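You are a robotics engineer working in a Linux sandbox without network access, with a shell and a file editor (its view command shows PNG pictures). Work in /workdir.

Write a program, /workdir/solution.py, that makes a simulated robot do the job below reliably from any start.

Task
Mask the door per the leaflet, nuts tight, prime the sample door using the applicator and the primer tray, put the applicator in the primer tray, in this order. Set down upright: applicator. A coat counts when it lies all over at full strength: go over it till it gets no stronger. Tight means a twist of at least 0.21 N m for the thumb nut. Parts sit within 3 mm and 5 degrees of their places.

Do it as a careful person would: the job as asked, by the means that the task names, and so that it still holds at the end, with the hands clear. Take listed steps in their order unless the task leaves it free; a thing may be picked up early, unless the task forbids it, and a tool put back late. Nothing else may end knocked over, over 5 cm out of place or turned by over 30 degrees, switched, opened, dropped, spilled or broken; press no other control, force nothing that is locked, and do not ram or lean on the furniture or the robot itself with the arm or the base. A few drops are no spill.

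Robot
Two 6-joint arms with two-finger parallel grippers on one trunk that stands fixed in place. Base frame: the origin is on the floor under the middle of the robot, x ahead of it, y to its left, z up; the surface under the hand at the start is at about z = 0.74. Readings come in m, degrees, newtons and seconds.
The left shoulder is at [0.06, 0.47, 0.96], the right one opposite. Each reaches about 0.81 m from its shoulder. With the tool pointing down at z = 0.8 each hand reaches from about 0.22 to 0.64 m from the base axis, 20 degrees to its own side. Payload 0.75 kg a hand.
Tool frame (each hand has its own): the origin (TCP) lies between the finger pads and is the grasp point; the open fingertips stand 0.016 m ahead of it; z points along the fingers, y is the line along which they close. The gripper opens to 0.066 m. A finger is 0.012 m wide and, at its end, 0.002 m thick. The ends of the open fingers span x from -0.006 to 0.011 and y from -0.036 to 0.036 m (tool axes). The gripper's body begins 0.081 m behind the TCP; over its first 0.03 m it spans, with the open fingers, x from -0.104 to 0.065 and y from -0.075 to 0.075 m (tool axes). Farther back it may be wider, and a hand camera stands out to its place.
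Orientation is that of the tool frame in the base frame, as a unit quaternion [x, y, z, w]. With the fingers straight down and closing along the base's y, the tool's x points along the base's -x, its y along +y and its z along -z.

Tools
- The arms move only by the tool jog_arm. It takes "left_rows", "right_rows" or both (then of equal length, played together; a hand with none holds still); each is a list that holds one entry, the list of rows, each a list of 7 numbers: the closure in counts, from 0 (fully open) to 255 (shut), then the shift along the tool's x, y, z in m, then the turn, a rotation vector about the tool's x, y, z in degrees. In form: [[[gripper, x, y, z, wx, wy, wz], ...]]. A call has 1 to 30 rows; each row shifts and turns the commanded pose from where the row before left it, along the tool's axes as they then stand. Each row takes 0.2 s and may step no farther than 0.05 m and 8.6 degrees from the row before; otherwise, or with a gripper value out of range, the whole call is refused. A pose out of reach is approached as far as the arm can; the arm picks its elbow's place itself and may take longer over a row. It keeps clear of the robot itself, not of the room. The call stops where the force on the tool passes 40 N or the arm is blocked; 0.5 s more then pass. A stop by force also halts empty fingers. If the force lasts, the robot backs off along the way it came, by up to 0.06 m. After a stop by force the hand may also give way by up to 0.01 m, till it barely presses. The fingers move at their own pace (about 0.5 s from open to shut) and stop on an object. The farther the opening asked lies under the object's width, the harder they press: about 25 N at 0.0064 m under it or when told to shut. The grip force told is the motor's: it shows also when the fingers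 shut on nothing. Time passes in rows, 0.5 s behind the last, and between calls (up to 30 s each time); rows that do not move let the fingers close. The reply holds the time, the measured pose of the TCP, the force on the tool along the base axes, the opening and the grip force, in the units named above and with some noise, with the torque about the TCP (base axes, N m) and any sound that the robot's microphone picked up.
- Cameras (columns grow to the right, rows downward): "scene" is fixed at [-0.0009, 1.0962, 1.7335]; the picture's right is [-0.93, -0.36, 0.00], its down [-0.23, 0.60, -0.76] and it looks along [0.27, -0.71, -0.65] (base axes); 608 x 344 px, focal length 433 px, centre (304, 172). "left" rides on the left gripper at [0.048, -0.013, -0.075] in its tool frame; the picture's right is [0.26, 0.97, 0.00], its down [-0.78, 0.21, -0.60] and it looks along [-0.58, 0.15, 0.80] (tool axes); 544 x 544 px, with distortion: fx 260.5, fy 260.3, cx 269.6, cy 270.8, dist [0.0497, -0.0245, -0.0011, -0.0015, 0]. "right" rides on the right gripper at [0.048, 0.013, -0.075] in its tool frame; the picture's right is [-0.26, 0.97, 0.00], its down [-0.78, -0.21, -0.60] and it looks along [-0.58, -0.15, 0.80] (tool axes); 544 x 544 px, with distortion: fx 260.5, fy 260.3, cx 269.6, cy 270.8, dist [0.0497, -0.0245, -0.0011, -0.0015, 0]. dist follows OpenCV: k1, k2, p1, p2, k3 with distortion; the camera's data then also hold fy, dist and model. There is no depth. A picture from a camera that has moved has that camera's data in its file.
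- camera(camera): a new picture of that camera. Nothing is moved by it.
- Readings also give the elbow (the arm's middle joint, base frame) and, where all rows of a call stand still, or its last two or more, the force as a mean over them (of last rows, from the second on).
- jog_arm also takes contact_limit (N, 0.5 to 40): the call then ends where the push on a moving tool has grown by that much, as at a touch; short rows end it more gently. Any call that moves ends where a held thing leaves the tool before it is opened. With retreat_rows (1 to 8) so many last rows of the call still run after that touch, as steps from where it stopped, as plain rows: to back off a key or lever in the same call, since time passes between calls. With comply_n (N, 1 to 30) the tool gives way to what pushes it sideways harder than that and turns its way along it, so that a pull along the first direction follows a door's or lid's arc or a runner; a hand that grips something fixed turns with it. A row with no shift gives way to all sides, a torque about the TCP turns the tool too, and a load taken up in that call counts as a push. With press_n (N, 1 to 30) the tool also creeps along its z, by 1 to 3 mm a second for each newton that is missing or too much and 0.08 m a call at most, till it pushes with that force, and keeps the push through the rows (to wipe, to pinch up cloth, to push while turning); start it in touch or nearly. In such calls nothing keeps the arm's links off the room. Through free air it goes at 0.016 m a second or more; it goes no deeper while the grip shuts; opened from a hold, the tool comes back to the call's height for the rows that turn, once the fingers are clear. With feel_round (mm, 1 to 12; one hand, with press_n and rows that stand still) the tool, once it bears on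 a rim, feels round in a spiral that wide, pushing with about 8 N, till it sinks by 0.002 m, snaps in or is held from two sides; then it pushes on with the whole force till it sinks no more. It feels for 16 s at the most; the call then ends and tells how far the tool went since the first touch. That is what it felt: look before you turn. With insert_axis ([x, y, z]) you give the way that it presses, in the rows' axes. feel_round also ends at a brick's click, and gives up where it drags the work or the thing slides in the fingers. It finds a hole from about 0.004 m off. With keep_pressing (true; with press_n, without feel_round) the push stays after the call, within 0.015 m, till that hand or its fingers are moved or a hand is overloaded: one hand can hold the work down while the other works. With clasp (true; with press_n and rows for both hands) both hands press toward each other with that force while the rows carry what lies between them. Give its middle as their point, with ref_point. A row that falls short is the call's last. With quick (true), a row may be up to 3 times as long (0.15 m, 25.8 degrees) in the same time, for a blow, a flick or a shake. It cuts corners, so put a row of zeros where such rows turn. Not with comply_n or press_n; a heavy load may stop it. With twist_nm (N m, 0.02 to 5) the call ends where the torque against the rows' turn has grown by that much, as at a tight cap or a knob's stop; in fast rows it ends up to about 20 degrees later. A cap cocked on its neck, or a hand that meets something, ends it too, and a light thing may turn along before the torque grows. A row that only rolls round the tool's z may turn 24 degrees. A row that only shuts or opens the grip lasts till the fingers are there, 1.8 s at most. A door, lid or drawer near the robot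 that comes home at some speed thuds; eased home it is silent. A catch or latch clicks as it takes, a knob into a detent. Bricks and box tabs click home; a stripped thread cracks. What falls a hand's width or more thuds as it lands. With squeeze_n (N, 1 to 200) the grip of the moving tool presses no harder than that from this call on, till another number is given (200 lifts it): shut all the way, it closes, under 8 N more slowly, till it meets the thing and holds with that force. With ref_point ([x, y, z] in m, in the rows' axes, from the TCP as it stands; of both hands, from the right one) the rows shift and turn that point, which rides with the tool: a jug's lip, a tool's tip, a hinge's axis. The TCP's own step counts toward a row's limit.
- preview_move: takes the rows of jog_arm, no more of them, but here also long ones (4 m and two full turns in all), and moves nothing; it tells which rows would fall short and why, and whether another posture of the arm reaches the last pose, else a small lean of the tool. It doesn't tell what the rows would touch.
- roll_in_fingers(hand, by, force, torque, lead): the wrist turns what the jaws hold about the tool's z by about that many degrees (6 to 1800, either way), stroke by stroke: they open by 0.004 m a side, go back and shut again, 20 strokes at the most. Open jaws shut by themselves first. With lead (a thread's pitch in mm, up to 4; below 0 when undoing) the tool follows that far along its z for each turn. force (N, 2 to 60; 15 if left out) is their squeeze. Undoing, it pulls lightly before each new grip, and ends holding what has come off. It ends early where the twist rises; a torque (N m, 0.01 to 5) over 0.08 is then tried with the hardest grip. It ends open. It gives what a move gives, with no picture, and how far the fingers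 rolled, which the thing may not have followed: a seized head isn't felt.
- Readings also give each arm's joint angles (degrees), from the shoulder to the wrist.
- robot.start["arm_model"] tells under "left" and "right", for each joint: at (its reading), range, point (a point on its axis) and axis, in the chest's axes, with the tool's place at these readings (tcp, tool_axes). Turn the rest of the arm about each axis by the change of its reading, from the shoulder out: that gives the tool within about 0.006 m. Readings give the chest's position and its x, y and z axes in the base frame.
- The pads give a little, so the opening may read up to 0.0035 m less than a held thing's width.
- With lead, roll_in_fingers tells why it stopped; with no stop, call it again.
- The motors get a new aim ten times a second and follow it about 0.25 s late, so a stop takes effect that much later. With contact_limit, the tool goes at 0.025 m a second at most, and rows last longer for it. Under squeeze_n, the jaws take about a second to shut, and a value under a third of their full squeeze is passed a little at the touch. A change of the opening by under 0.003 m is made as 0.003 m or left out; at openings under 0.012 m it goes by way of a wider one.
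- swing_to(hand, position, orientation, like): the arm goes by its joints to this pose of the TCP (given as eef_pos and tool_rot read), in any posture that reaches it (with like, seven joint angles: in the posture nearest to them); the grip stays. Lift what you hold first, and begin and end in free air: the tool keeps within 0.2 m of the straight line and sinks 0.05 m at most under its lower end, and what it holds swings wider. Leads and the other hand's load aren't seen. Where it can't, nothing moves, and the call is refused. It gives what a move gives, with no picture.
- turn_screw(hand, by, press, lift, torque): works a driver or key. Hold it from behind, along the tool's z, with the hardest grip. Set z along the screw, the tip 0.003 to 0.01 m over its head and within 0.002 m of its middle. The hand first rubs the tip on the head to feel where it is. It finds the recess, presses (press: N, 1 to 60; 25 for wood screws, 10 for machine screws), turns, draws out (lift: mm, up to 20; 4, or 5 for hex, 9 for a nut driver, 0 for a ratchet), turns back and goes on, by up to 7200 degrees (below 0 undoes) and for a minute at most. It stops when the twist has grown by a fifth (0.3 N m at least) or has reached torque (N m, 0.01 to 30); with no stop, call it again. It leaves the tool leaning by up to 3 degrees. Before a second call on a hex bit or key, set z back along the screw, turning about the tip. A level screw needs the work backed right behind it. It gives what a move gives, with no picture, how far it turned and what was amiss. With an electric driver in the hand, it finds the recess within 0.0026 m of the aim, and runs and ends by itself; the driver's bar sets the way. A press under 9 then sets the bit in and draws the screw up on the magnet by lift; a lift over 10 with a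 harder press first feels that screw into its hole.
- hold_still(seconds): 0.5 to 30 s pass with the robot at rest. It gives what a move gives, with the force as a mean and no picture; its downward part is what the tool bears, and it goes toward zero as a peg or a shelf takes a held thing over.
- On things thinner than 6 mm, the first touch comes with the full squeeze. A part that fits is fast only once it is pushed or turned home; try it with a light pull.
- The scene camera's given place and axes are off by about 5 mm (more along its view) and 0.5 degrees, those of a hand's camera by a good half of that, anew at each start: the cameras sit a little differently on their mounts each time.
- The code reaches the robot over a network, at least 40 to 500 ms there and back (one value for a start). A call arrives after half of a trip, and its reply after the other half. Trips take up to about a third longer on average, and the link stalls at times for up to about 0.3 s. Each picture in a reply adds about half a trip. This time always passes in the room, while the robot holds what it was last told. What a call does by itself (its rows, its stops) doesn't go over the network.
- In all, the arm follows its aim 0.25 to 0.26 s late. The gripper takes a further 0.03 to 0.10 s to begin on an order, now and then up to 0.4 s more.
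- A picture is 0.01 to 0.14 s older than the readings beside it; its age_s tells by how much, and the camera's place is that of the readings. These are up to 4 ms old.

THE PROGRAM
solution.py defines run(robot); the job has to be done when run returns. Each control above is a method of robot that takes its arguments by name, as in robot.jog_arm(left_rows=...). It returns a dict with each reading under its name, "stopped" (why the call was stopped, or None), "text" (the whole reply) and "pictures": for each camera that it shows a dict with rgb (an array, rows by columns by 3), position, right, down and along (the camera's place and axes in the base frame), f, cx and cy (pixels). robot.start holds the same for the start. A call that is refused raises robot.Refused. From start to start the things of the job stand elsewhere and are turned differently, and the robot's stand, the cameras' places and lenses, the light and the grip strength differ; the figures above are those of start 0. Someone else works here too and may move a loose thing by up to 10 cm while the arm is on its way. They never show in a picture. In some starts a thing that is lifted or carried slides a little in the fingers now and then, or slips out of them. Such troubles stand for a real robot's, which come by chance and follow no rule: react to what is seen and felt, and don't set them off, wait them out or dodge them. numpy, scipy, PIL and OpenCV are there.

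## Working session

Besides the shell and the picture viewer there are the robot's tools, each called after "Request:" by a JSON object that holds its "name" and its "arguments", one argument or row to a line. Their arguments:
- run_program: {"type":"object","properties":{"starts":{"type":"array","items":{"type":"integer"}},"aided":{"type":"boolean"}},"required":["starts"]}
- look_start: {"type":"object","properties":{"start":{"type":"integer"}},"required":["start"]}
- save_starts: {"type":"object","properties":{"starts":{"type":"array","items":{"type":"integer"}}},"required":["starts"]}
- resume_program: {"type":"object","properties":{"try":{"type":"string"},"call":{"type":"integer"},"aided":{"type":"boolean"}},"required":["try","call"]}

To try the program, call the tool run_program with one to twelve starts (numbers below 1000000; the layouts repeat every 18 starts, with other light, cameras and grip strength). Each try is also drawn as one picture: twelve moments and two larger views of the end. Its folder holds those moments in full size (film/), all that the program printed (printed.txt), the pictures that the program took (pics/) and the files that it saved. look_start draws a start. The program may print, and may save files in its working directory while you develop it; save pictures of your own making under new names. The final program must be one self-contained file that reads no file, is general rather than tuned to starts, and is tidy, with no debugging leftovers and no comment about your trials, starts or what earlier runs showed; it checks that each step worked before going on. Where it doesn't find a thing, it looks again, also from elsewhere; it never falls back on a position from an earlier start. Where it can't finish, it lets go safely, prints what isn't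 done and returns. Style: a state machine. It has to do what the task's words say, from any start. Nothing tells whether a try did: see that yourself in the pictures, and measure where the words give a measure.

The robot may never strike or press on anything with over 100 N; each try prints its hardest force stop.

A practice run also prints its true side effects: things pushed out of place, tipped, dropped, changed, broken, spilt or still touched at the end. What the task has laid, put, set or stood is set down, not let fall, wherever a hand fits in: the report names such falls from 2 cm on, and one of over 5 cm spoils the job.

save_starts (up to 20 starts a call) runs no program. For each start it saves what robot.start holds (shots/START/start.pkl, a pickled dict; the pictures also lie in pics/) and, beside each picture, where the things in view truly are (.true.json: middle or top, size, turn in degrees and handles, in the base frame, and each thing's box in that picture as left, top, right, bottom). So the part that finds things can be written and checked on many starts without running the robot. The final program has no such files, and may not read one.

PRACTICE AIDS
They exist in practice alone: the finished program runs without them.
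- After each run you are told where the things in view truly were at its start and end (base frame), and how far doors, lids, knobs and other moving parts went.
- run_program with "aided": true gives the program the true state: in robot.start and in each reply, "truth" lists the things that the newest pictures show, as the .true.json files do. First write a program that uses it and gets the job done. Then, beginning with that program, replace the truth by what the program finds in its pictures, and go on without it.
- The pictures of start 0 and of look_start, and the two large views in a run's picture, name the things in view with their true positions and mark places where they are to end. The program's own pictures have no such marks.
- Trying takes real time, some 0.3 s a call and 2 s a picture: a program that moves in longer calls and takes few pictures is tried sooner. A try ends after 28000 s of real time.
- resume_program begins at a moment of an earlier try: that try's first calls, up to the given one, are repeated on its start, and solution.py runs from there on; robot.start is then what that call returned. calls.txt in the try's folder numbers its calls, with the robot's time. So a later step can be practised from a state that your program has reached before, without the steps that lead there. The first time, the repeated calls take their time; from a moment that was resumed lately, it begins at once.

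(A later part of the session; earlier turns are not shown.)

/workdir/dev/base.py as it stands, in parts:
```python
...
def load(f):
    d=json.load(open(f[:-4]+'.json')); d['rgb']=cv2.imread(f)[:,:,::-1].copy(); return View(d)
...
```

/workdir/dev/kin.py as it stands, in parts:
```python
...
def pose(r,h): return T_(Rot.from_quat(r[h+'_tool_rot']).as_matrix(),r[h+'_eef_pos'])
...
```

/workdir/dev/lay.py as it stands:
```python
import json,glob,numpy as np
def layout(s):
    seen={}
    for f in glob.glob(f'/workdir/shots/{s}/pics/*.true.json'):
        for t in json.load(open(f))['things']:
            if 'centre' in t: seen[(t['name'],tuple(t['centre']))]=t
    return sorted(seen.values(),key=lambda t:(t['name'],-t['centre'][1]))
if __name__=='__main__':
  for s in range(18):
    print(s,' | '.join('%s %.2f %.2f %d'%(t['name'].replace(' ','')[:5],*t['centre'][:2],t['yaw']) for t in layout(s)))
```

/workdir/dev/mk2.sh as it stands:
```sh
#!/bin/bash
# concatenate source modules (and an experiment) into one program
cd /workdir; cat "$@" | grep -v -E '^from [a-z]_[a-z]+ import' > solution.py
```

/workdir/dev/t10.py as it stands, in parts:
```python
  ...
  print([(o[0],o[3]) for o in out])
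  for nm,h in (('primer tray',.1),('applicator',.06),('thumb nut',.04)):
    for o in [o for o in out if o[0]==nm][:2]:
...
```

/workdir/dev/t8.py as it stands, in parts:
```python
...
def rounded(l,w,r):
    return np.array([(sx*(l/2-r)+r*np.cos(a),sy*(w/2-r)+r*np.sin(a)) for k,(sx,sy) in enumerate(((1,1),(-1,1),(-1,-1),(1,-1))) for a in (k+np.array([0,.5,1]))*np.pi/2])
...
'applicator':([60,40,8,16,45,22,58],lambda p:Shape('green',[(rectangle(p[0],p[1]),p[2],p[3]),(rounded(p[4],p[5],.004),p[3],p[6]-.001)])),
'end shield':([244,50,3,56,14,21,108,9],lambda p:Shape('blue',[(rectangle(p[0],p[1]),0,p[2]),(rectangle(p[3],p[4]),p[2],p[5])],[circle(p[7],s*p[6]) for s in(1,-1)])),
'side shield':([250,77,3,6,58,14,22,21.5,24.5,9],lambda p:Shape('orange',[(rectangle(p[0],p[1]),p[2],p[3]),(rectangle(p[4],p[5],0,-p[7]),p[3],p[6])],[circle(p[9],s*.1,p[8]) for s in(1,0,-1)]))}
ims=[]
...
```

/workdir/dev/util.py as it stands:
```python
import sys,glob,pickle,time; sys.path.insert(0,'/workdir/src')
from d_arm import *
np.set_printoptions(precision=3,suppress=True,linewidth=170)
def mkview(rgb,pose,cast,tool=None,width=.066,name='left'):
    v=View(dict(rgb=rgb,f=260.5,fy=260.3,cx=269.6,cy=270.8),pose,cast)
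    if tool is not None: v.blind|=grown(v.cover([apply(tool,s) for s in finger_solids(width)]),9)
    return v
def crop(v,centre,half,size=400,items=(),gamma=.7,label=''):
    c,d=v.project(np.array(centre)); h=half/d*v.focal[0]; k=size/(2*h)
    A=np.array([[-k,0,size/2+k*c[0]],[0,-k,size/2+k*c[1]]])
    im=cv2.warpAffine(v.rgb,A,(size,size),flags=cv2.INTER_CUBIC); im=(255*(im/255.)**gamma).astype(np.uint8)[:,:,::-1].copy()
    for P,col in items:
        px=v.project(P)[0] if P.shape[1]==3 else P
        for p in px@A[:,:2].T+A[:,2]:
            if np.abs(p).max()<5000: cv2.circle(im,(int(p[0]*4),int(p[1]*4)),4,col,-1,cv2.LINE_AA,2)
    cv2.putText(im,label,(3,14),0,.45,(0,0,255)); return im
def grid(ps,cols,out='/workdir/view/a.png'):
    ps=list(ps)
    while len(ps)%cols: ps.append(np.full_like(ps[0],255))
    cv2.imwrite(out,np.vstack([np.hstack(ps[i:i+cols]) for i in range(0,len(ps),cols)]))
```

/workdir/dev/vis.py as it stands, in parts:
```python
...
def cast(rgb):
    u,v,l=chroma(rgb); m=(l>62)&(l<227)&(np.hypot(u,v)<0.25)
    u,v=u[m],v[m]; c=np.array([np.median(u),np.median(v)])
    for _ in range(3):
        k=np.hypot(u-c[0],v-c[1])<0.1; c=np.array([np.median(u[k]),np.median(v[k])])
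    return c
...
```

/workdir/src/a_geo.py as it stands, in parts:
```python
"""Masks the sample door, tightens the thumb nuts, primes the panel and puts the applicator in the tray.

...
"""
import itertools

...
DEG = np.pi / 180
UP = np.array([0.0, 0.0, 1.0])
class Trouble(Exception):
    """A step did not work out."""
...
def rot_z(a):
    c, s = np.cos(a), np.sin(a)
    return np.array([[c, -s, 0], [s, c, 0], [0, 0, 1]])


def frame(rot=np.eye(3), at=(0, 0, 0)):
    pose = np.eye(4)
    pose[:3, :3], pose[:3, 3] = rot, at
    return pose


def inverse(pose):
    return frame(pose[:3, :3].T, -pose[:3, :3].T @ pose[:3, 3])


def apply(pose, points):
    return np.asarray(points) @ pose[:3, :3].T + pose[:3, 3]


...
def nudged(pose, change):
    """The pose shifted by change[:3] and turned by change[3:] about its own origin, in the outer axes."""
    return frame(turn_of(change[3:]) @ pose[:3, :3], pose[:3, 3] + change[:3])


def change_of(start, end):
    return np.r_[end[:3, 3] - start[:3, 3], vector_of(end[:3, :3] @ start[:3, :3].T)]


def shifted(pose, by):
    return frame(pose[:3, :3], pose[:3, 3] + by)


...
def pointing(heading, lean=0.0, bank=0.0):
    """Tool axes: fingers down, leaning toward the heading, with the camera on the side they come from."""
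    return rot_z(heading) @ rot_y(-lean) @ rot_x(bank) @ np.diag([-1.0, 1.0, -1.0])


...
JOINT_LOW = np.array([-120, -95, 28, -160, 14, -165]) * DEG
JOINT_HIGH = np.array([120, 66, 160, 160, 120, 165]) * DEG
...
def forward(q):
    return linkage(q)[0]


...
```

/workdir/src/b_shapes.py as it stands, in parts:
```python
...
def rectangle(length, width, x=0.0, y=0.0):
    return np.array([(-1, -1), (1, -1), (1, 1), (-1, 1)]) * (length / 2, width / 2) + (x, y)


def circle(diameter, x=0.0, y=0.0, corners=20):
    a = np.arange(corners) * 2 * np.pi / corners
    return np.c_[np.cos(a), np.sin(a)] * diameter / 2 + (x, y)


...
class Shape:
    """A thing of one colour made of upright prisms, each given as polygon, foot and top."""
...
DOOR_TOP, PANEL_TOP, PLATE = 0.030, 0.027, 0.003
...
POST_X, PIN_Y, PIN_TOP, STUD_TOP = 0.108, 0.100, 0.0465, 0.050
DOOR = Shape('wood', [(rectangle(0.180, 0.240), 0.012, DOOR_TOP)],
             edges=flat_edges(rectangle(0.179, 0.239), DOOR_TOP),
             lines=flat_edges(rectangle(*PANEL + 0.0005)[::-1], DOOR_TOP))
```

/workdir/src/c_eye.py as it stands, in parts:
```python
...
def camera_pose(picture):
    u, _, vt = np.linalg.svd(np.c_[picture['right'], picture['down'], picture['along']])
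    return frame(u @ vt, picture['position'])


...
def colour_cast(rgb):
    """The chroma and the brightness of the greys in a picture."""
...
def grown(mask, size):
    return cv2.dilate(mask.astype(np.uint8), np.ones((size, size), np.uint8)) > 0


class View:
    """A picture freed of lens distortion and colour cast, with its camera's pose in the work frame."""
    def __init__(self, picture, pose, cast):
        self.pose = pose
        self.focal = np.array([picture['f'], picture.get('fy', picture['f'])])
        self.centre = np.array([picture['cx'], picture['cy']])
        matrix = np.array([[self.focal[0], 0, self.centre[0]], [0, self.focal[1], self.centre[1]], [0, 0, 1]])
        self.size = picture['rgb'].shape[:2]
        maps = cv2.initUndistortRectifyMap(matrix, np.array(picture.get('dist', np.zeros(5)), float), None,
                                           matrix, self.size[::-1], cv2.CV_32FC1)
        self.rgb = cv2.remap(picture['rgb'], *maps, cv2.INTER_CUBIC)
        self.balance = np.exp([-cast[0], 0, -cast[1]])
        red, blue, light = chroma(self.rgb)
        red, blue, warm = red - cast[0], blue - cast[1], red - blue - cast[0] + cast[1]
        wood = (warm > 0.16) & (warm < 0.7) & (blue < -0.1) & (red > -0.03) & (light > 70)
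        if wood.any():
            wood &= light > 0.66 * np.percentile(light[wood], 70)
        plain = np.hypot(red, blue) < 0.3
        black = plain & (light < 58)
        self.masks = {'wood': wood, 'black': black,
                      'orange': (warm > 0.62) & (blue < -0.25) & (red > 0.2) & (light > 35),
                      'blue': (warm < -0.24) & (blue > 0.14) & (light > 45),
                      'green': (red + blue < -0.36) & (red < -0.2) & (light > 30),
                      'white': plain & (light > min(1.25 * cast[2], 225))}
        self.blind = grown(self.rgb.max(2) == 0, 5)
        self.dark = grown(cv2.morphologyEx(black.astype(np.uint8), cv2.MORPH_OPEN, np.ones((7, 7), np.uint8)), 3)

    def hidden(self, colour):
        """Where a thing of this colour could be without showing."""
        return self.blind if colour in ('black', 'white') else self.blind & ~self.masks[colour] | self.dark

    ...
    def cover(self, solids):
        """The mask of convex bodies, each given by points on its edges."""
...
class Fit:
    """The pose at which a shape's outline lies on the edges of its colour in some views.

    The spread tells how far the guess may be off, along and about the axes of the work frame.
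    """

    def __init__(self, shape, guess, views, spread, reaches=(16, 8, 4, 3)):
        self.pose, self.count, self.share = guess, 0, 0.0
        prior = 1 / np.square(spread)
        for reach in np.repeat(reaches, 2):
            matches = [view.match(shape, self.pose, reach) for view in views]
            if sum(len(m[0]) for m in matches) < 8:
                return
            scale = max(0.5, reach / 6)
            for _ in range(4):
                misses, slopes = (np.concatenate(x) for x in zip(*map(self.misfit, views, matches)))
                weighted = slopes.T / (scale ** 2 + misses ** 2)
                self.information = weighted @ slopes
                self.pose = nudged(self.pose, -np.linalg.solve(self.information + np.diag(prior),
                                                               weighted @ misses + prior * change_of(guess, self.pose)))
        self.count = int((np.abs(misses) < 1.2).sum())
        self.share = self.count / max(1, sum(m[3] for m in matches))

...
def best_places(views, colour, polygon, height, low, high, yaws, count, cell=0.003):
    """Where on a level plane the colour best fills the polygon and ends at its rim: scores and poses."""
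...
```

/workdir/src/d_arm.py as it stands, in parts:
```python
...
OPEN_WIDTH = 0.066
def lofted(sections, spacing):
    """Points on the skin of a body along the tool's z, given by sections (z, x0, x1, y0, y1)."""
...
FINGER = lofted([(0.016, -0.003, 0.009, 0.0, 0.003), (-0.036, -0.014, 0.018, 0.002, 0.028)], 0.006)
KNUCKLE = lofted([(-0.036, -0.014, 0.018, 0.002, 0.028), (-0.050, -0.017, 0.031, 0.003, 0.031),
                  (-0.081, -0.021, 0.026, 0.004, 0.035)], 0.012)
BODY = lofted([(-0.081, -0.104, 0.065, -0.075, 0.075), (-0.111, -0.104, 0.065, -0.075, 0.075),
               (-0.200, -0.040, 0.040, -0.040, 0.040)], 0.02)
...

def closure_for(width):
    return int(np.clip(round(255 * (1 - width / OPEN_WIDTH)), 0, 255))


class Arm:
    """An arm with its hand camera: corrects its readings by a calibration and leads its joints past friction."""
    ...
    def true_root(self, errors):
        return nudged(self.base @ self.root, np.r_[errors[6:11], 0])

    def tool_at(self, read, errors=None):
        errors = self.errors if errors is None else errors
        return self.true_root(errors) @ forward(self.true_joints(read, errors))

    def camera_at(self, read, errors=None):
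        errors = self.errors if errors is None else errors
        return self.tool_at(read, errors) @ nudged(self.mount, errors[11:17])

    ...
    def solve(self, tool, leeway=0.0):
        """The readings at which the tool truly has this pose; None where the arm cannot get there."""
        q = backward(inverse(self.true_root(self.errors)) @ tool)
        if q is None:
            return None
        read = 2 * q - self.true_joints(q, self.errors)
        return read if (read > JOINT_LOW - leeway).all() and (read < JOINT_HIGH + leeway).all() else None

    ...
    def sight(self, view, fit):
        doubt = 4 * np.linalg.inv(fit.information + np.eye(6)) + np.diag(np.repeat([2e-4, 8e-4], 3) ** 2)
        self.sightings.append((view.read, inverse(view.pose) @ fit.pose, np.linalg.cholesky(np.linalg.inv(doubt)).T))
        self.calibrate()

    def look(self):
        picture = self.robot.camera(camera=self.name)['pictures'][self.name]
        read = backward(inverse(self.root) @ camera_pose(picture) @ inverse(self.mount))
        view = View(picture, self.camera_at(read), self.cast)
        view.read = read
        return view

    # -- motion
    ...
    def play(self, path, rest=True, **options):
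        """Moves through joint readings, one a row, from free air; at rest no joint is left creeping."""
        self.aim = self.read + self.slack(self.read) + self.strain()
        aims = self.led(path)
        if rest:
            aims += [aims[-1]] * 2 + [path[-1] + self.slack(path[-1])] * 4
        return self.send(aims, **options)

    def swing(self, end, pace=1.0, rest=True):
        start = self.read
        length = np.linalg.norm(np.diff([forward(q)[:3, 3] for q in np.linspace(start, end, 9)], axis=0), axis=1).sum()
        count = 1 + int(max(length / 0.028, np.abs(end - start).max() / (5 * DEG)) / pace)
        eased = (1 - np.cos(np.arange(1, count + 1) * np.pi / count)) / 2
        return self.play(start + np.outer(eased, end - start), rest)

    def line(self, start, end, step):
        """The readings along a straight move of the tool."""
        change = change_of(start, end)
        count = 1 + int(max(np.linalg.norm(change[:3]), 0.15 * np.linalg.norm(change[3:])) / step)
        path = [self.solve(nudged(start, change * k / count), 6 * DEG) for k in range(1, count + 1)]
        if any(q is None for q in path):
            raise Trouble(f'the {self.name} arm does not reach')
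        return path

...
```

```bash
cd /workdir; python - <<'E'
import re
p='src/b_shapes.py'; s=open(p).read()
s=s.replace('''def circle(''','''def rounded(length, width, radius):
    turns = (np.arange(4)[:, None] + [0, 0.5, 1] + 2) * np.pi / 2
    arcs = radius * np.stack([np.cos(turns), np.sin(turns)], -1)
    return (rectangle(length - 2 * radius, width - 2 * radius)[:, None] + arcs).reshape(-1, 2)


def circle(''')
s+='''END_SHIELD = Shape('blue', [(rectangle(0.244, 0.050), 0.0015, PLATE), (rectangle(0.054, 0.013), PLATE, 0.021)],
                   [circle(0.009, x, 0, 10) for x in (-POST_X, POST_X)])
HOLE_Y, HANDLE_Y = 0.0245, -0.0205
SIDE_SHIELD = Shape('orange', [(rectangle(0.250, 0.077), 0.0045, 2 * PLATE),
                               (rectangle(0.058, 0.014, 0, HANDLE_Y), 2 * PLATE, 0.022)],
                    [circle(0.009, x, HOLE_Y, 10) for x in (-PIN_Y, 0, PIN_Y)])
NUT = Shape('black', [(circle(0.0277), 0.0175, 0.028), (circle(0.0175), 0.0, 0.0175)])
PAD = np.array([0.060, 0.040])
APPLICATOR = Shape('green', [(rectangle(*PAD), 0.010, 0.017), (rounded(0.044, 0.022, 0.004), 0.017, 0.0575)])
TRAY = Shape('black', [(rounded(0.110, 0.100, 0.007), 0.001, 0.018)])
PRIMER_TOP = 0.004
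'''
open(p,'w').write(s)

p='src/d_arm.py'; s=open(p).read()
a=s.index('BODY = lofted'); b=s.index('def closure_for')
s=s[:a]+'''BODY = np.concatenate([lofted([(near, *span), (far, *span)], 0.018) for near, far, *span in (
    (-0.081, -0.105, -0.024, 0.024, -0.075, 0.075), (-0.081, -0.150, -0.104, -0.030, -0.026, 0.026),
    (-0.070, -0.105, 0.030, 0.065, -0.030, 0.030), (-0.105, -0.230, -0.030, 0.030, -0.030, 0.030))])


def finger_solids(width):
    return [(part + (0, width / 2, 0)) * (1, side, 1) for part in (FINGER, KNUCKLE) for side in (1, -1)]


def hand_points(width):
    """Points on the hand, each with the room that it wants besides as a fourth number."""
    parts = zip(finger_solids(width) + [BODY], (0, 0, 0.003, 0.003, 0.007))
    return np.concatenate([np.c_[points, np.full(len(points), room)] for points, room in parts])


'''+s[b:]
s=s.replace('''        view.read = read
        return view''','''        view.read = read
        view.blind |= grown(view.cover([apply(self.tool_at(read), s) for s in finger_solids(self.width)]), 9)
        return view''')
open(p,'w').write(s)
E
cd dev; python - <<'E'
from util import *
print(len(FINGER),len(KNUCKLE),len(BODY),len(hand_points(.03)))
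print(rounded(.044,.022,.004))
st=pickle.load(open('../shots/0/start.pkl','rb')); print(st.keys())
E
```

```text
142 88 352 812
[[-0.022 -0.007]
 [-0.021 -0.01 ]
 [-0.018 -0.011]
 [ 0.018 -0.011]
 [ 0.021 -0.01 ]
 [ 0.022 -0.007]
 [ 0.022  0.007]
 [ 0.021  0.01 ]
 [ 0.018  0.011]
 [-0.018  0.011]
 [-0.021  0.01 ]
 [-0.022  0.007]]
dict_keys(['stopped', 'text', 'time_s', 'left_eef_pos', 'left_tool_rot', 'left_contact_force', 'left_ft_torque', 'left_width', 'left_grip_force', 'left_joint angles', 'left_elbow', 'right_eef_pos', 'right_tool_rot', 'right_contact_force', 'right_ft_torque', 'right_width', 'right_grip_force', 'right_joint angles', 'right_elbow', 'chest position', 'chest axes', 'pictures', 'arm_model'])
```

```bash
cd /workdir; cat > src/e_bench.py <<'E'
from d_arm import *


# ---------------------------------------------------------------- things and the room between them

class Grasp:
    """A way to hold a thing: the tool's pose in the thing's frame, and the thing's width there."""

    def __init__(self, kind, heading, lean, span, drawback):
        axes = pointing(heading, lean)
        self.tool = frame(axes, kind.grip - axes @ kind.pad)
        self.heading, self.lean, self.span = heading, lean, span
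        self.opening = min(OPEN_WIDTH, span + 0.022)
        self.cost = drawback + 0.5 * (lean / (45 * DEG)) ** 2


class Kind:
    """A sort of thing. The pad point of the fingers goes to its grip point; it looks the same after a period."""

    def __init__(self, name, shape, period, grip=None, pad=None, ways=()):
        self.name, self.shape, self.period = name, shape, period
        self.grip, self.pad = np.array(grip), np.array(pad)
        self.grasps = [Grasp(self, heading * DEG, lean * DEG, span, drawback)
                       for headings, span, drawback in ways for heading in headings for lean in range(-45, 61, 7)]


END = Kind('end shield', END_SHIELD, 180 * DEG, (0, 0, 0.013), (0.003, 0, 0.012), [((0, 180), 0.013, 0)])
SIDE = Kind('side shield', SIDE_SHIELD, 360 * DEG, (0, HANDLE_Y, 0.015), (0.003, 0, 0.012), [((0, 180), 0.014, 0)])
THUMB_NUT = Kind('thumb nut', NUT, 0, (0, 0, 0.0228), (0.003, 0, 0.008), [(range(0, 360, 20), 0.0277, 0)])
PAD_TOOL = Kind('applicator', APPLICATOR, 180 * DEG, (0, 0, 0.040), (0.003, 0, 0.004),
                [((0, 180), 0.022, 0), ((90, 270), 0.044, 0.3)])
PRIMER_TRAY = Kind('primer tray', TRAY, 180 * DEG)


class Thing:
    def __init__(self, kind, pose):
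        self.kind, self.pose = kind, pose

    def solids(self, pose=None):
        return [apply(self.pose if pose is None else pose, s) for s in self.kind.shape.solids]

    def boxes(self):
        return [(self.pose, low, high) for low, high in self.kind.shape.boxes]


class Space:
    """The room over the table that some boxes leave; each box is a pose with a low and a high corner."""

    def __init__(self, boxes):
        self.axes = np.array([pose[:3, :3] for pose, _, _ in boxes])
        self.middles = np.array([apply(pose, np.add(low, high) / 2) for pose, low, high in boxes])
        self.halves = np.array([np.subtract(high, low) / 2 for _, low, high in boxes])
        self.extents = np.einsum('bij,bj->bi', np.abs(self.axes), self.halves) + 0.04

    def clearance(self, pose, points, table=True):
        """The least gap, up to 0.03, that these points leave beyond the room they want."""
        room, points = points[:, 3], apply(pose, points[:, :3])
        gap = min(0.03, (points[:, 2] - room).min()) if table else 0.03
        near = ((self.middles + self.extents > points.min(0)) & (self.middles - self.extents < points.max(0))).all(1)
        for axes, middle, half in zip(self.axes[near], self.middles[near], self.halves[near]):
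            beyond = np.abs((points - middle) @ axes) - half
            distance = np.linalg.norm(np.maximum(beyond, 0), axis=1) + np.minimum(beyond.max(1), 0)
            gap = min(gap, (distance - room).min())
        return gap


def fixed_boxes(base):
    """The jig with its door and posts, and the robot's own stand."""
    boxes = [(np.eye(4), (-0.120, -0.125, 0), (0.120, 0.125, 0.012)),
             (np.eye(4), (-0.098, -0.125, 0), (0.098, 0.125, DOOR_TOP)),
             (base, (-0.3, -0.6, 0.5), (0.19, 0.6, 0.82))]
    for x, y in itertools.product((-POST_X, POST_X), (-PIN_Y, 0, PIN_Y)):
        boxes += [(frame(at=(x, y, 0)), (-0.009, -0.009, 0), (0.009, 0.009, DOOR_TOP)),
                  (frame(at=(x, y, 0)), (-0.004, -0.004, 0), (0.004, 0.004, STUD_TOP))]
    return boxes


def effort(read):
    """Grows as joints come near their limits."""
    return np.exp(-np.minimum(read - JOINT_LOW, JOINT_HIGH - read) / (12 * DEG)).sum()


def backed_off(tool):
    return shifted(tool, 0.02 * UP - 0.045 * tool[:3, 2])


def grasp_cost(arm, grasp, pose, space):
    """How awkward it is to come to a thing at this pose with this grasp; infinite where it cannot be done."""
    tool = pose @ grasp.tool
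    read = arm.solve(tool)
    if read is None or tool[2, 2] > -0.3 or arm.solve(backed_off(tool)) is None or arm.solve(shifted(tool, 0.03 * UP)) is None:
        return np.inf
    hand = hand_points(grasp.opening)
    gap = min(space.clearance(t, hand) for t in (tool, (tool + backed_off(tool)) / 2, backed_off(tool)))
    return grasp.cost + effort(read) + np.exp(-gap / 0.003) if gap > 0.001 else np.inf
E
python - <<'E'
p='/workdir/src/d_arm.py'; s=open(p).read()
s=s.replace('def hand_points(width):','@functools.lru_cache(None)\ndef hand_points(width):')
open(p,'w').write(s)
p='/workdir/src/a_geo.py'; s=open(p).read()
s=s.replace('import itertools','import functools\nimport itertools')
open(p,'w').write(s)
E
cat > dev/p1.py <<'E'
from util import *
from e_bench import *
from lay import layout
KINDS={k.name:k for k in (END,SIDE,THUMB_NUT,PAD_TOOL,PRIMER_TRAY)}
class Rb: pass
def world(s):
    L=layout(s); d=[t for t in L if t['name']=='sample door'][0]; base=inverse(frame(at=(*d['centre'][:2],.74)))
    r=Rb(); r.start=pickle.load(open(f'../shots/{s}/start.pkl','rb')); arms=[Arm(r,h,base) for h in('left','right')]
    th=[Thing(KINDS[t['name']],frame(rot_z((t['yaw']+(90 if t['name']=='end shield' else 0))*DEG),(*apply(base,t['centre'])[:2],0))) for t in L if t['name'] in KINDS]
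    return base,arms,th
if __name__=='__main__':
  for s in range(18):
    base,arms,th=world(s); out=[]; t0=time.time()
    def best(t,goals):
        sp=Space(fixed_boxes(base)+[b for o in th if o is not t for b in o.boxes()]); res=[]
        for a in arms:
            for g in t.kind.grasps:
                c=grasp_cost(a,g,t.pose,sp)
                if c<np.inf:
                    res+=[(c+grasp_cost(a,g,G,sp),a.name[0],round(g.lean/DEG)) for G in goals]
        r=min(res) if res else None
        return 'unreach' if r is None else '--' if r[0]==np.inf else '%s%d(%.1f)'%(r[1],r[2],r[0])
    for t in th:
        if t.kind is END: out.append('E[%s]'%' '.join(best(t,[frame(rot_z(k*np.pi),(0,y,DOOR_TOP)) for k in(0,1)]) for y in(.1,-.1)))
        if t.kind is SIDE:
            for fl in (0,1):
                t.pose=t.pose@frame(rot_z(np.pi))
                out.append('S%d[%s]'%(fl,' '.join(best(t,[frame(rot_z(-k*np.pi/2),(k*(POST_X-HOLE_Y),0,DOOR_TOP))]) for k in(1,-1))))
        if t.kind is THUMB_NUT: out.append('N[%s]'%' '.join(best(t,[frame(rot_z(y*DEG),(k*POST_X,0,.036)) for y in range(0,360,20)]) for k in(1,-1)))
    print(s,' '.join(out),'%.0fs'%(time.time()-t0))
E
cd dev; python p1.py
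```

```text
0 E[l18(1.0) --] E[-- r11(0.8)] S0[-- l-24(1.0)] S1[-- l-24(1.0)] S0[-- l18(1.3)] S1[-- l-17(1.3)] N[r39(2.0) r11(0.5)] N[r39(2.1) r11(0.6)] 28s
1 E[l-3(0.4) l4(0.6)] E[l-31(2.0) l32(1.8)] S0[l4(0.5) l-3(0.4)] S1[l-3(0.5) l-3(0.3)] S0[l-3(0.5) l-3(0.3)] S1[l-3(0.5) l-3(0.4)] N[l32(1.7) l25(1.6)] N[-- r39(2.1)] 8s
2 E[l-3(0.4) l-10(0.6)] E[l-17(1.6) r-17(1.2)] S0[l-10(0.4) l-3(0.3)] S1[l-3(0.5) l-3(0.5)] S0[l-10(0.5) l-10(0.4)] S1[l-3(0.5) l-10(0.5)] N[-- r32(2.0)] N[-- r25(1.0)] 8s
3 E[l4(0.6) l-31(2.6)] E[-- r-24(1.5)] S0[l-24(1.6) l4(0.5)] S1[l-38(2.4) l-10(0.5)] S0[l-24(2.1) l4(0.5)] S1[l25(2.3) l-3(0.6)] N[-- r25(1.0)] N[-- r25(1.0)] 12s
4 E[l-3(0.4) l-17(0.8)] E[l-24(2.1) r-24(2.0)] S0[l-10(0.6) l-3(0.3)] S1[l4(0.7) l4(0.4)] S0[l-3(0.8) l4(0.4)] S1[l11(0.7) l4(0.5)] N[l18(0.6) l-3(0.2)] N[l32(2.2) r25(1.3)] 23s
5 E[l-3(0.4) l-10(0.6)] E[-- --] S0[l-3(0.6) l4(0.4)] S1[l4(0.5) l4(0.5)] S0[l-3(0.5) l-3(0.3)] S1[l-3(0.5) l-3(0.4)] N[-- r39(2.1)] N[-- r39(2.2)] 6s
6 E[l4(0.6) --] E[-- r4(0.5)] S0[l-31(2.1) l11(0.9)] S1[l-38(2.4) l-17(0.7)] S0[l-38(2.1) l-17(0.8)] S1[l-38(2.0) l11(1.0)] N[r25(1.6) r4(0.4)] N[r32(1.4) r-10(0.4)] 31s
7 E[l4(0.4) l-17(1.7)] E[-- r18(1.0)] S0[l-10(0.9) l4(0.4)] S1[l11(1.1) l-3(0.5)] S0[l-10(0.9) l-3(0.4)] S1[l11(1.0) l-3(0.5)] N[r53(4.0) r-24(0.8)] N[r53(3.6) r18(0.8)] 16s
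8 E[l11(0.8) --] E[-- r11(1.0)] S0[-- l-10(0.7)] S1[-- l11(0.8)] S0[l-38(2.6) l4(0.8)] S1[l-38(2.6) l-10(0.7)] N[r60(5.5) r18(0.6)] N[r60(4.9) r-17(0.7)] 19s
9 E[l-3(0.4) l-17(1.7)] E[-- r-17(0.9)] S0[l-17(0.8) l-3(0.4)] S1[l11(1.2) l-10(0.5)] S0[l-10(1.1) l4(0.4)] S1[l11(1.0) l-3(0.6)] N[r53(3.6) r18(0.8)] N[r53(3.6) r18(0.8)] 17s
10 E[l-3(0.4) l-24(1.4)] E[-- r11(1.0)] S0[l-17(0.8) l-3(0.4)] S1[l11(1.1) l-10(0.5)] S0[l-17(0.8) l-3(0.4)] S1[l11(1.1) l-3(0.5)] N[l25(1.2) l11(0.7)] N[r53(3.7) r18(1.0)] 16s
11 E[l4(0.7) --] E[-- r11(0.9)] S0[-- l11(0.7)] S1[-- l-3(1.1)] S0[-- l11(0.7)] S1[l-38(3.1) l-3(1.0)] N[-- r18(0.9)] N[r60(4.7) r18(0.8)] 14s
12 E[l-3(0.4) l-10(0.8)] E[-- r-24(1.7)] S0[l-10(0.6) l-3(0.3)] S1[l4(0.6) l-3(0.4)] S0[l-10(0.6) l-3(0.3)] S1[l4(0.7) l-3(0.4)] N[l18(0.7) l-3(0.3)] N[l18(0.8) l11(0.5)] 31s
13 E[l-3(0.4) l-24(1.5)] E[-- r-17(1.0)] S0[l-17(0.8) l-3(0.4)] S1[l11(1.2) l-10(0.5)] S0[l-17(0.8) l-3(0.4)] S1[l11(1.3) l-10(0.5)] N[r53(3.5) r18(0.9)] N[-- r-24(0.9)] 9s
14 E[l-3(0.4) l-10(0.8)] E[-- r-24(1.8)] S0[l-10(0.6) l-3(0.3)] S1[l11(0.6) l4(0.3)] S0[l-10(0.6) l-3(0.3)] S1[l4(0.7) l-3(0.4)] N[-- r25(1.3)] N[-- r25(1.3)] 7s
15 E[l-3(0.4) l-17(0.9)] E[-- r-10(0.7)] S0[l-10(0.5) l-3(0.3)] S1[l4(0.6) l-3(0.5)] S0[l-10(0.6) l-3(0.4)] S1[l4(0.8) l-10(0.5)] N[r39(2.1) r18(0.6)] N[r39(2.2) r-17(0.7)] 15s
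16 E[l-3(0.4) l-31(2.1)] E[-- r4(0.5)] S0[l-17(0.8) l-3(0.6)] S1[l11(1.1) l-10(0.6)] S0[l-17(0.8) l-3(0.5)] S1[l11(1.0) l-10(0.5)] N[r32(1.4) r-10(0.4)] N[r-31(1.5) r-10(0.5)] 21s
17 E[l4(0.5) l-38(2.9)] E[-- r-24(1.5)] S0[l-24(1.5) l4(0.5)] S1[l-31(1.5) l4(0.5)] S0[l-24(1.6) l4(0.5)] S1[l-38(2.3) l-10(0.5)] N[l32(1.4) l4(0.4)] 11s
```

```bash
cd /workdir; python - <<'E'
p='src/e_bench.py'; s=open(p).read()
s=s[:s.index('def effort(read)')]+'''# ---------------------------------------------------------------- planning

def effort(read):
    """Grows as joints come near their limits."""
    return np.inf if read is None else np.exp(-np.minimum(read - JOINT_LOW, JOINT_HIGH - read) / (12 * DEG)).sum()


def backed_off(tool):
    return shifted(tool, 0.02 * UP - 0.045 * tool[:3, 2])


def strain_at(arm, tool):
    """How awkward it is to work with the tool at this pose; infinite where the arm cannot."""
    cost = effort(arm.solve(tool)) if tool[2, 2] < -0.3 else np.inf
    return cost if cost < np.inf and arm.solve(shifted(tool, 0.03 * UP)) is not None else np.inf


def tightness(tool, opening, space):
    """How cramped the open hand is on its way to this pose; infinite where it would touch something."""
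    hand, back = hand_points(opening), backed_off(tool)
    gap = space.clearance(tool, hand)
    if gap > 0.001:
        gap = min(gap, space.clearance((tool + back) / 2, hand), space.clearance(back, hand))
    return np.exp(-gap / 0.003) if gap > 0.001 else np.inf


def cheapest(options, surcharge):
    """Of options that begin with their cost, the one that costs least with its surcharge; None if none will do."""
    best = (np.inf,)
    for option in sorted(options, key=lambda option: option[0]):
        if option[0] >= best[0]:
            break
        total = option[0] + surcharge(*option[1:])
        if total < best[0]:
            best = (total, *option[1:])
    return best if best[0] < np.inf else None


def heading_to(arm, point):
    x, y, _ = point - arm.true_root(arm.errors)[:3, 3]
    return np.arctan2(y, x)


def sighted(arm, axes, target, distance):
    """The tool's pose with these axes at which its camera sees the target past the fingers."""
    return frame(axes, target - axes @ (arm.mount[:3, 3] + distance * np.array([-0.28, 0, 0.96])))


def viewpoint(arm, space, target, distance, lean=10 * DEG, swerve=0.0):
    """A free pose for a look at the target, as near as can be to this lean and this swerve from the arm's line."""
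    options = []
    for more, turn in itertools.product(np.arange(-20, 46, 10) * DEG, np.arange(-80, 81, 20) * DEG):
        tool = sighted(arm, pointing(heading_to(arm, target) + swerve + turn, lean + more), target, distance)
        options.append((effort(arm.solve(tool)) + more ** 2 + 0.5 * turn ** 2, tool))
    best = cheapest(options, lambda tool: 0 if space.clearance(tool, hand_points(OPEN_WIDTH)) > 0.025 else np.inf)
    return best and best[1]


def raised(arm, tool, height):
    """The readings for the tool at this height, drawn in toward the shoulder as far as need be."""
    inward = -rot_z(heading_to(arm, tool[:3, 3]))[:, 0]
    for pull in (0, 0.015, 0.03, 0.06, 0.1):
        read = arm.solve(shifted(tool, max(0, height - tool[2, 3]) * UP + pull * inward), 4 * DEG)
        if read is not None:
            return read
    return None


def route(arm, goal, space, points):
    """The lowest way to a pose on which these points of the tool and its load stay clear, as joint readings."""
    start, end = arm.tool, raised(arm, goal, 0)
    if end is None:
        raise Trouble(f'the {arm.name} arm does not reach')
    wanted = min(0.02, space.clearance(start, points) - 0.002, space.clearance(goal, points) - 0.002)
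    for height in [0] + list(np.arange(min(start[2, 3], goal[2, 3]) + 0.02, 0.42, 0.025)):
        vias = [raised(arm, tool, height) for tool in (start, goal) if tool[2, 3] < height]
        if any(via is None for via in vias):
            continue
        stops = [arm.read, *vias, end]
        path = np.concatenate([np.linspace(a, b, 3 + int(np.abs(b - a).max() / (2.5 * DEG)))
                               for a, b in zip(stops, stops[1:])])
        if all(space.clearance(arm.tool_at(read), points) >= wanted for read in path):
            return stops[1:]
    raise Trouble(f'there is no free way for the {arm.name} arm')
'''
open(p,'w').write(s)

p='src/d_arm.py'; s=open(p).read()
a=s.index('    def swing('); b=s.index('    def line(')
s=s[:a]+'''    def swing(self, stops, pace=1.0, rest=True):
        """Goes by the joints from stop to stop, easing into each."""
        path = []
        for start, end in zip([self.read, *stops], stops):
            places = [forward(q)[:3, 3] for q in np.linspace(start, end, 9)]
            length = np.linalg.norm(np.diff(places, axis=0), axis=1).sum()
            count = 2 + int(max(length / 0.028, np.abs(end - start).max() / (5 * DEG)) / pace)
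            path += list(start + np.outer(1 - np.cos(np.arange(1, count + 1) * np.pi / count), end - start) / 2)
        return self.play(path, rest)

'''+s[b:]
s=s.replace("        view.read = read\n","        view.arm, view.read = self, read\n")
open(p,'w').write(s)

p='src/c_eye.py'; s=open(p).read()
s=s.replace("black = plain & (light < 58)","black = plain & (light < 0.55 * cast[2])")
s=s.replace("""                      'white': plain & (light > min(1.25 * cast[2], 225))}""","""                      'pale': plain & (light > 0.8 * cast[2]),
                      'white': plain & (light > min(1.25 * cast[2], 225))}""")
s=s.replace("if colour in ('black', 'white')","if colour in ('black', 'pale', 'white')")
s=s.replace("""    The spread tells how far the guess may be off, along and about the axes of the work frame.""","""    The spread tells how far the guess may be off, along and about the given axes.""")
s=s.replace("""spread, reaches=(16, 8, 4, 3)):
        self.pose, self.count, self.share = guess, 0, 0.0
        prior = 1 / np.square(spread)
""","""spread, reaches=(16, 8, 4, 3), axes=np.eye(3)):
        self.pose, self.count, self.share = guess, 0, 0.0
        scaled = np.kron(np.eye(2), axes) / spread
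        prior = scaled @ scaled.T
""")
s=s.replace("""                self.pose = nudged(self.pose, -np.linalg.solve(self.information + np.diag(prior),
                                                               weighted @ misses + prior * change_of(guess, self.pose)))""","""                pull = weighted @ misses + prior @ change_of(guess, self.pose)
                self.pose = nudged(self.pose, -np.linalg.solve(self.information + prior, pull))""")
open(p,'w').write(s)
E
cat > src/f_cell.py <<'E'
from e_bench import *


# ---------------------------------------------------------------- the work cell

TABLE_HEIGHT = 0.74


class Cell:
    """The robot with all that it has found out about the table."""

    def __init__(self, robot):
        self.robot = robot
        self.base = inverse(frame(at=self.door_place() + TABLE_HEIGHT * UP))
        self.arms = [Arm(robot, name, self.base) for name in ('left', 'right')]
        self.fixed = fixed_boxes(self.base)
        self.leaflet = [(np.eye(4), (0.2, -0.32, 0), (0.4, 0.35, 0.12)), (np.eye(4), (0.26, -0.32, 0), (0.4, 0.35, 0.28))]
        self.things = []
        self.views = []

    def door_place(self):
        """Roughly where the door lies, in the base frame with the table at height zero."""
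        pictures = self.robot.start['pictures']
        for _ in range(3):
            views = [View(p, shifted(camera_pose(p), -TABLE_HEIGHT * UP), colour_cast(p['rgb'])) for p in pictures.values()]
            score, pose = max((best_places([view], 'wood', DOOR.prisms[0][0], DOOR_TOP, (0.15, -0.5), (0.85, 0.5),
                                           np.arange(-30, 31, 5) * DEG, 1, 0.005)[0] for view in views),
                              key=lambda found: found[0])
            if score > 0.45:
                return pose[:3, 3]
            pictures = {name: self.robot.camera(camera=name)['pictures'][name] for name in pictures}
        raise Trouble('the door is not to be seen')

    def space(self, *without):
        return Space(self.fixed + self.leaflet + [box for t in self.things if t not in without for box in t.boxes()])

    def travel(self, arm, goal, pace=1.0, rest=True):
        arm.swing(route(arm, goal, self.space(), hand_points(round(arm.width, 3))), pace, rest)

    def park(self, arm):
        self.travel(arm, frame(pointing(-arm.side * 20 * DEG), apply(self.base, (0.30, arm.side * 0.47, 1.0))), 1.3, False)

    def calibration_poses(self, arm, count):
        """The readings for looks at the door that tell most about the arm's errors."""
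        random, space, choices = np.random.default_rng(0), self.space(), []
        for _ in range(3000):
            lean, bank, roll, distance = random.uniform((-15, -25, -100, 0.2), (50, 25, 100, 0.3))
            axes = pointing(heading_to(arm, np.zeros(3)), lean * DEG, bank * DEG) @ rot_z(roll * DEG)
            tool = sighted(arm, axes, DOOR_TOP * UP, distance)
            read, hand = arm.solve(tool), hand_points(OPEN_WIDTH)
            if read is not None and min(space.clearance(shifted(tool, by), hand) for by in ((0.05, 0, 0), -0.05 * UP)) >= 0.03:
                back = inverse(arm.camera_at(read))
                slopes = np.array([change_of(np.eye(4), arm.camera_at(read, arm.errors + 1e-3 * error) @ back)
                                   for error in np.diag(arm.SPREAD)]) / np.repeat([3e-7, 1.5e-6], 3)
                choices.append((read, slopes @ slopes.T))
                if len(choices) == 120:
                    break
        known, chosen = np.eye(len(arm.SPREAD)), []
        while choices and len(chosen) < count:
            read, gain = choices.pop(np.argmax([np.linalg.slogdet(known + gain)[1] for _, gain in choices]))
            known += gain
            chosen.append(read)
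        return chosen

    def calibrate(self, arm):
        poses, views = self.calibration_poses(arm, 10), []
        while poses:
            arm.swing([poses.pop(np.argmin([np.abs(read - arm.read).max() for read in poses]))], 1.3, False)
            view, guess = arm.look(), np.eye(4)
            if len(arm.sightings) < 2:
                guess = best_places([view], 'wood', DOOR.prisms[0][0], DOOR_TOP, (-0.25, -0.25), (0.25, 0.25),
                                    np.arange(-10, 11, 5) * DEG, 1, 0.004)[0][1]
            fit = Fit(DOOR, guess, [view], [0.03] * 3 + [0.08] * 3, (30, 16, 8, 4, 3))
            if fit.count > 100 and fit.share > 0.7:
                arm.sight(view, fit)
            views.append(view)
        for view in views:
            view.pose = arm.camera_at(view.read)
        self.views += views
        if len(arm.sightings) < 6:
            raise Trouble(f'the {arm.name} hand has not seen the door often enough')

    def survey(self, arm, swerve=0.0):
        """Looks over the arm's side of the table from above."""
        for x, y in ((-0.08, 0.2), (0.16, 0.22), (0.16, 0.42), (-0.06, 0.44)):
            tool = viewpoint(arm, self.space(), np.array([x, arm.side * y, 0]), 0.33, 5 * DEG, swerve)
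            if tool is not None:
                self.travel(arm, tool, 1.3, False)
                self.views.append(arm.look())
E
cat > dev/x_log.py <<'E'
from f_cell import *
import pickle,time
np.set_printoptions(precision=3,suppress=True,linewidth=170)
def pack(v): return dict(rgb=v.rgb,pose=v.pose,focal=v.focal,centre=v.centre,cast=v.arm.cast,blind=np.packbits(v.blind),arm=v.arm.name,tool=v.arm.tool_at(v.read))
def prepare(robot):
    c=Cell(robot)
    for a in c.arms: c.park(a)
    for a in c.arms:
        c.calibrate(a); c.survey(a); c.park(a)
    return c
E
cat > dev/x5.py <<'E'
from x_log import *
def run(robot):
    c=prepare(robot); print([len(a.sightings) for a in c.arms], len(c.views))
    pickle.dump(dict(base=c.base,views=[pack(v) for v in c.views]),open('log.pkl','wb'))
E
cat >> dev/util.py <<'E'
def unpack(d):
    v=View(dict(rgb=d['rgb'],f=d['focal'][0],fy=d['focal'][1],cx=d['centre'][0],cy=d['centre'][1]),d['pose'],d['cast'])
    v.blind=np.unpackbits(d['blind'])[:544*544].reshape(544,544)>0; v.d=d; return v
E
dev/mk2.sh src/[a-f]_*.py dev/x_log.py dev/x5.py; python -c "import solution"
```

```text
(no output)
```

Request:
{"name": "run_program", "arguments": {
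  "starts": [0,2,5,17]
}}

```text
start 0: the program ran to its end; ended at 140 s after 61 calls; force stops 0; side effects: none; picture: runs/010_start0/film.png
truly, at the start (base frame, m): end shield middle [0.543, 0.163, 0.75], turned -96.0 degrees; side shield middle [0.487, 0.269, 0.751], turned 2.0 degrees; end shield middle [0.571, -0.238, 0.75], turned 97.0 degrees; side shield middle [0.445, 0.459, 0.751], turned 103.0 degrees; thumb nut middle [0.608, -0.453, 0.754], turned -11.0 degrees; thumb nut middle [0.522, -0.396, 0.754], turned -41.0 degrees; applicator middle [0.334, -0.049, 0.769], turned 97.0 degrees; sample door middle [0.495, -0.02, 0.761], turned -90.0 degrees; primer tray middle [0.356, -0.283, 0.749], turned 86.0 degrees; mask tray top [0.356, -0.283, 0.744], turned 86.0 degrees
truly, at the end (base frame, m): end shield middle [0.543, 0.163, 0.75], turned -96.0 degrees; side shield middle [0.487, 0.269, 0.751], turned 2.0 degrees; end shield middle [0.571, -0.238, 0.75], turned 97.0 degrees; side shield middle [0.445, 0.459, 0.751], turned 103.0 degrees; thumb nut middle [0.608, -0.453, 0.754], turned -11.0 degrees; thumb nut middle [0.522, -0.396, 0.754], turned -41.0 degrees; applicator middle [0.334, -0.049, 0.769], turned 97.0 degrees; sample door middle [0.495, -0.02, 0.761], turned -90.0 degrees; primer tray middle [0.356, -0.283, 0.749], turned 86.0 degrees; mask tray top [0.356, -0.283, 0.744], turned 86.0 degrees
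[10, 10] 28

start 2: the program ran to its end; ended at 126 s after 60 calls; force stops 0; side effects: none; picture: runs/010_start2/film.png
truly, at the start (base frame, m): end shield middle [0.425, 0.319, 0.75], turned -92.0 degrees; side shield middle [0.384, 0.418, 0.751], turned -1.0 degrees; end shield middle [0.348, -0.057, 0.75], turned -80.0 degrees; side shield middle [0.382, 0.622, 0.751], turned 29.0 degrees; thumb nut middle [0.386, -0.304, 0.754], turned -116.0 degrees; thumb nut middle [0.668, -0.171, 0.754], turned -67.0 degrees; applicator middle [0.28, -0.173, 0.769], turned 23.0 degrees; sample door middle [0.395, 0.13, 0.761], turned -90.0 degrees; primer tray middle [0.485, -0.185, 0.749], turned -90.0 degrees; mask tray top [0.485, -0.185, 0.744], turned -90.0 degrees; leaflet middle [0.689, 0.13, 0.873], turned -95.0 degrees
truly, at the end (base frame, m): end shield middle [0.425, 0.319, 0.75], turned -92.0 degrees; side shield middle [0.384, 0.418, 0.751], turned -1.0 degrees; end shield middle [0.348, -0.057, 0.75], turned -80.0 degrees; side shield middle [0.382, 0.622, 0.751], turned 29.0 degrees; thumb nut middle [0.386, -0.304, 0.754], turned -116.0 degrees; thumb nut middle [0.668, -0.171, 0.754], turned -67.0 degrees; applicator middle [0.28, -0.173, 0.769], turned 23.0 degrees; sample door middle [0.395, 0.13, 0.761], turned -90.0 degrees; primer tray middle [0.485, -0.185, 0.749], turned -90.0 degrees; mask tray top [0.485, -0.185, 0.744], turned -90.0 degrees
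[10, 10] 28

start 5: the program ran to its end; ended at 133 s after 61 calls; force stops 0; side effects: none; picture: runs/010_start5/film.png
truly, at the start (base frame, m): end shield middle [0.453, 0.376, 0.75], turned -91.0 degrees; side shield middle [0.464, 0.466, 0.751], turned -3.0 degrees; end shield middle [0.461, -0.054, 0.75], turned -68.0 degrees; side shield middle [0.543, 0.618, 0.751], turned 11.0 degrees; thumb nut middle [0.303, -0.249, 0.754], turned -176.0 degrees; thumb nut middle [0.456, -0.168, 0.754], turned -111.0 degrees; applicator middle [0.29, 0.005, 0.769], turned -81.0 degrees; sample door middle [0.445, 0.18, 0.761], turned -90.0 degrees; primer tray middle [0.421, -0.289, 0.749], turned -142.0 degrees; mask tray top [0.421, -0.289, 0.744], turned -142.0 degrees; leaflet middle [0.752, 0.2, 0.873], turned -80.0 degrees
truly, at the end (base frame, m): end shield middle [0.453, 0.376, 0.75], turned -91.0 degrees; side shield middle [0.464, 0.466, 0.751], turned -3.0 degrees; end shield middle [0.461, -0.054, 0.75], turned -68.0 degrees; side shield middle [0.543, 0.618, 0.751], turned 11.0 degrees; thumb nut middle [0.303, -0.249, 0.754], turned -176.0 degrees; thumb nut middle [0.456, -0.168, 0.754], turned -111.0 degrees; applicator middle [0.29, 0.005, 0.769], turned -81.0 degrees; sample door middle [0.445, 0.18, 0.761], turned -90.0 degrees; primer tray middle [0.421, -0.289, 0.749], turned -142.0 degrees
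[10, 10] 28

start 17: the program ran to its end; ended at 119 s after 60 calls; force stops 0; side effects: none; picture: runs/010_start17/film.png
truly, at the start (base frame, m): end shield middle [0.516, 0.278, 0.75], turned -94.0 degrees; side shield middle [0.471, 0.368, 0.751], turned 2.0 degrees; end shield middle [0.49, -0.115, 0.75], turned -93.0 degrees; side shield middle [0.476, 0.553, 0.751], turned -54.0 degrees; thumb nut middle [0.302, 0.048, 0.754], turned -104.0 degrees; applicator middle [0.325, -0.204, 0.769], turned 77.0 degrees; sample door middle [0.495, 0.08, 0.761], turned -90.0 degrees; primer tray middle [0.625, -0.232, 0.749], turned -90.0 degrees; mask tray top [0.625, -0.232, 0.744], turned -90.0 degrees
truly, at the end (base frame, m): end shield middle [0.516, 0.278, 0.75], turned -94.0 degrees; side shield middle [0.471, 0.368, 0.751], turned 2.0 degrees; end shield middle [0.49, -0.115, 0.75], turned -93.0 degrees; side shield middle [0.476, 0.553, 0.751], turned -54.0 degrees; thumb nut middle [0.302, 0.048, 0.754], turned -104.0 degrees; thumb nut middle [0.525, -0.398, 0.754], turned 11.0 degrees; applicator middle [0.325, -0.204, 0.769], turned 77.0 degrees; sample door middle [0.495, 0.08, 0.761], turned -90.0 degrees; primer tray middle [0.625, -0.232, 0.749], turned -90.0 degrees; mask tray top [0.625, -0.232, 0.744], turned -90.0 degrees
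[10, 10] 28
```

```bash
cd /workdir/dev; cat > t11.py <<'E'
from util import *
ims=[]
for s in (0,2):
    L=pickle.load(open(f'../runs/010_start{s}/log.pkl','rb')); V=[unpack(d) for d in L['views']]
    for i in (10,11,12,13,24,25,26,27): ims.append(cv2.resize(V[i].rgb[::-1,::-1,::-1],(390,390),interpolation=cv2.INTER_AREA))
grid(ims,4)
E
python t11.py
```

```text
(no output)
```

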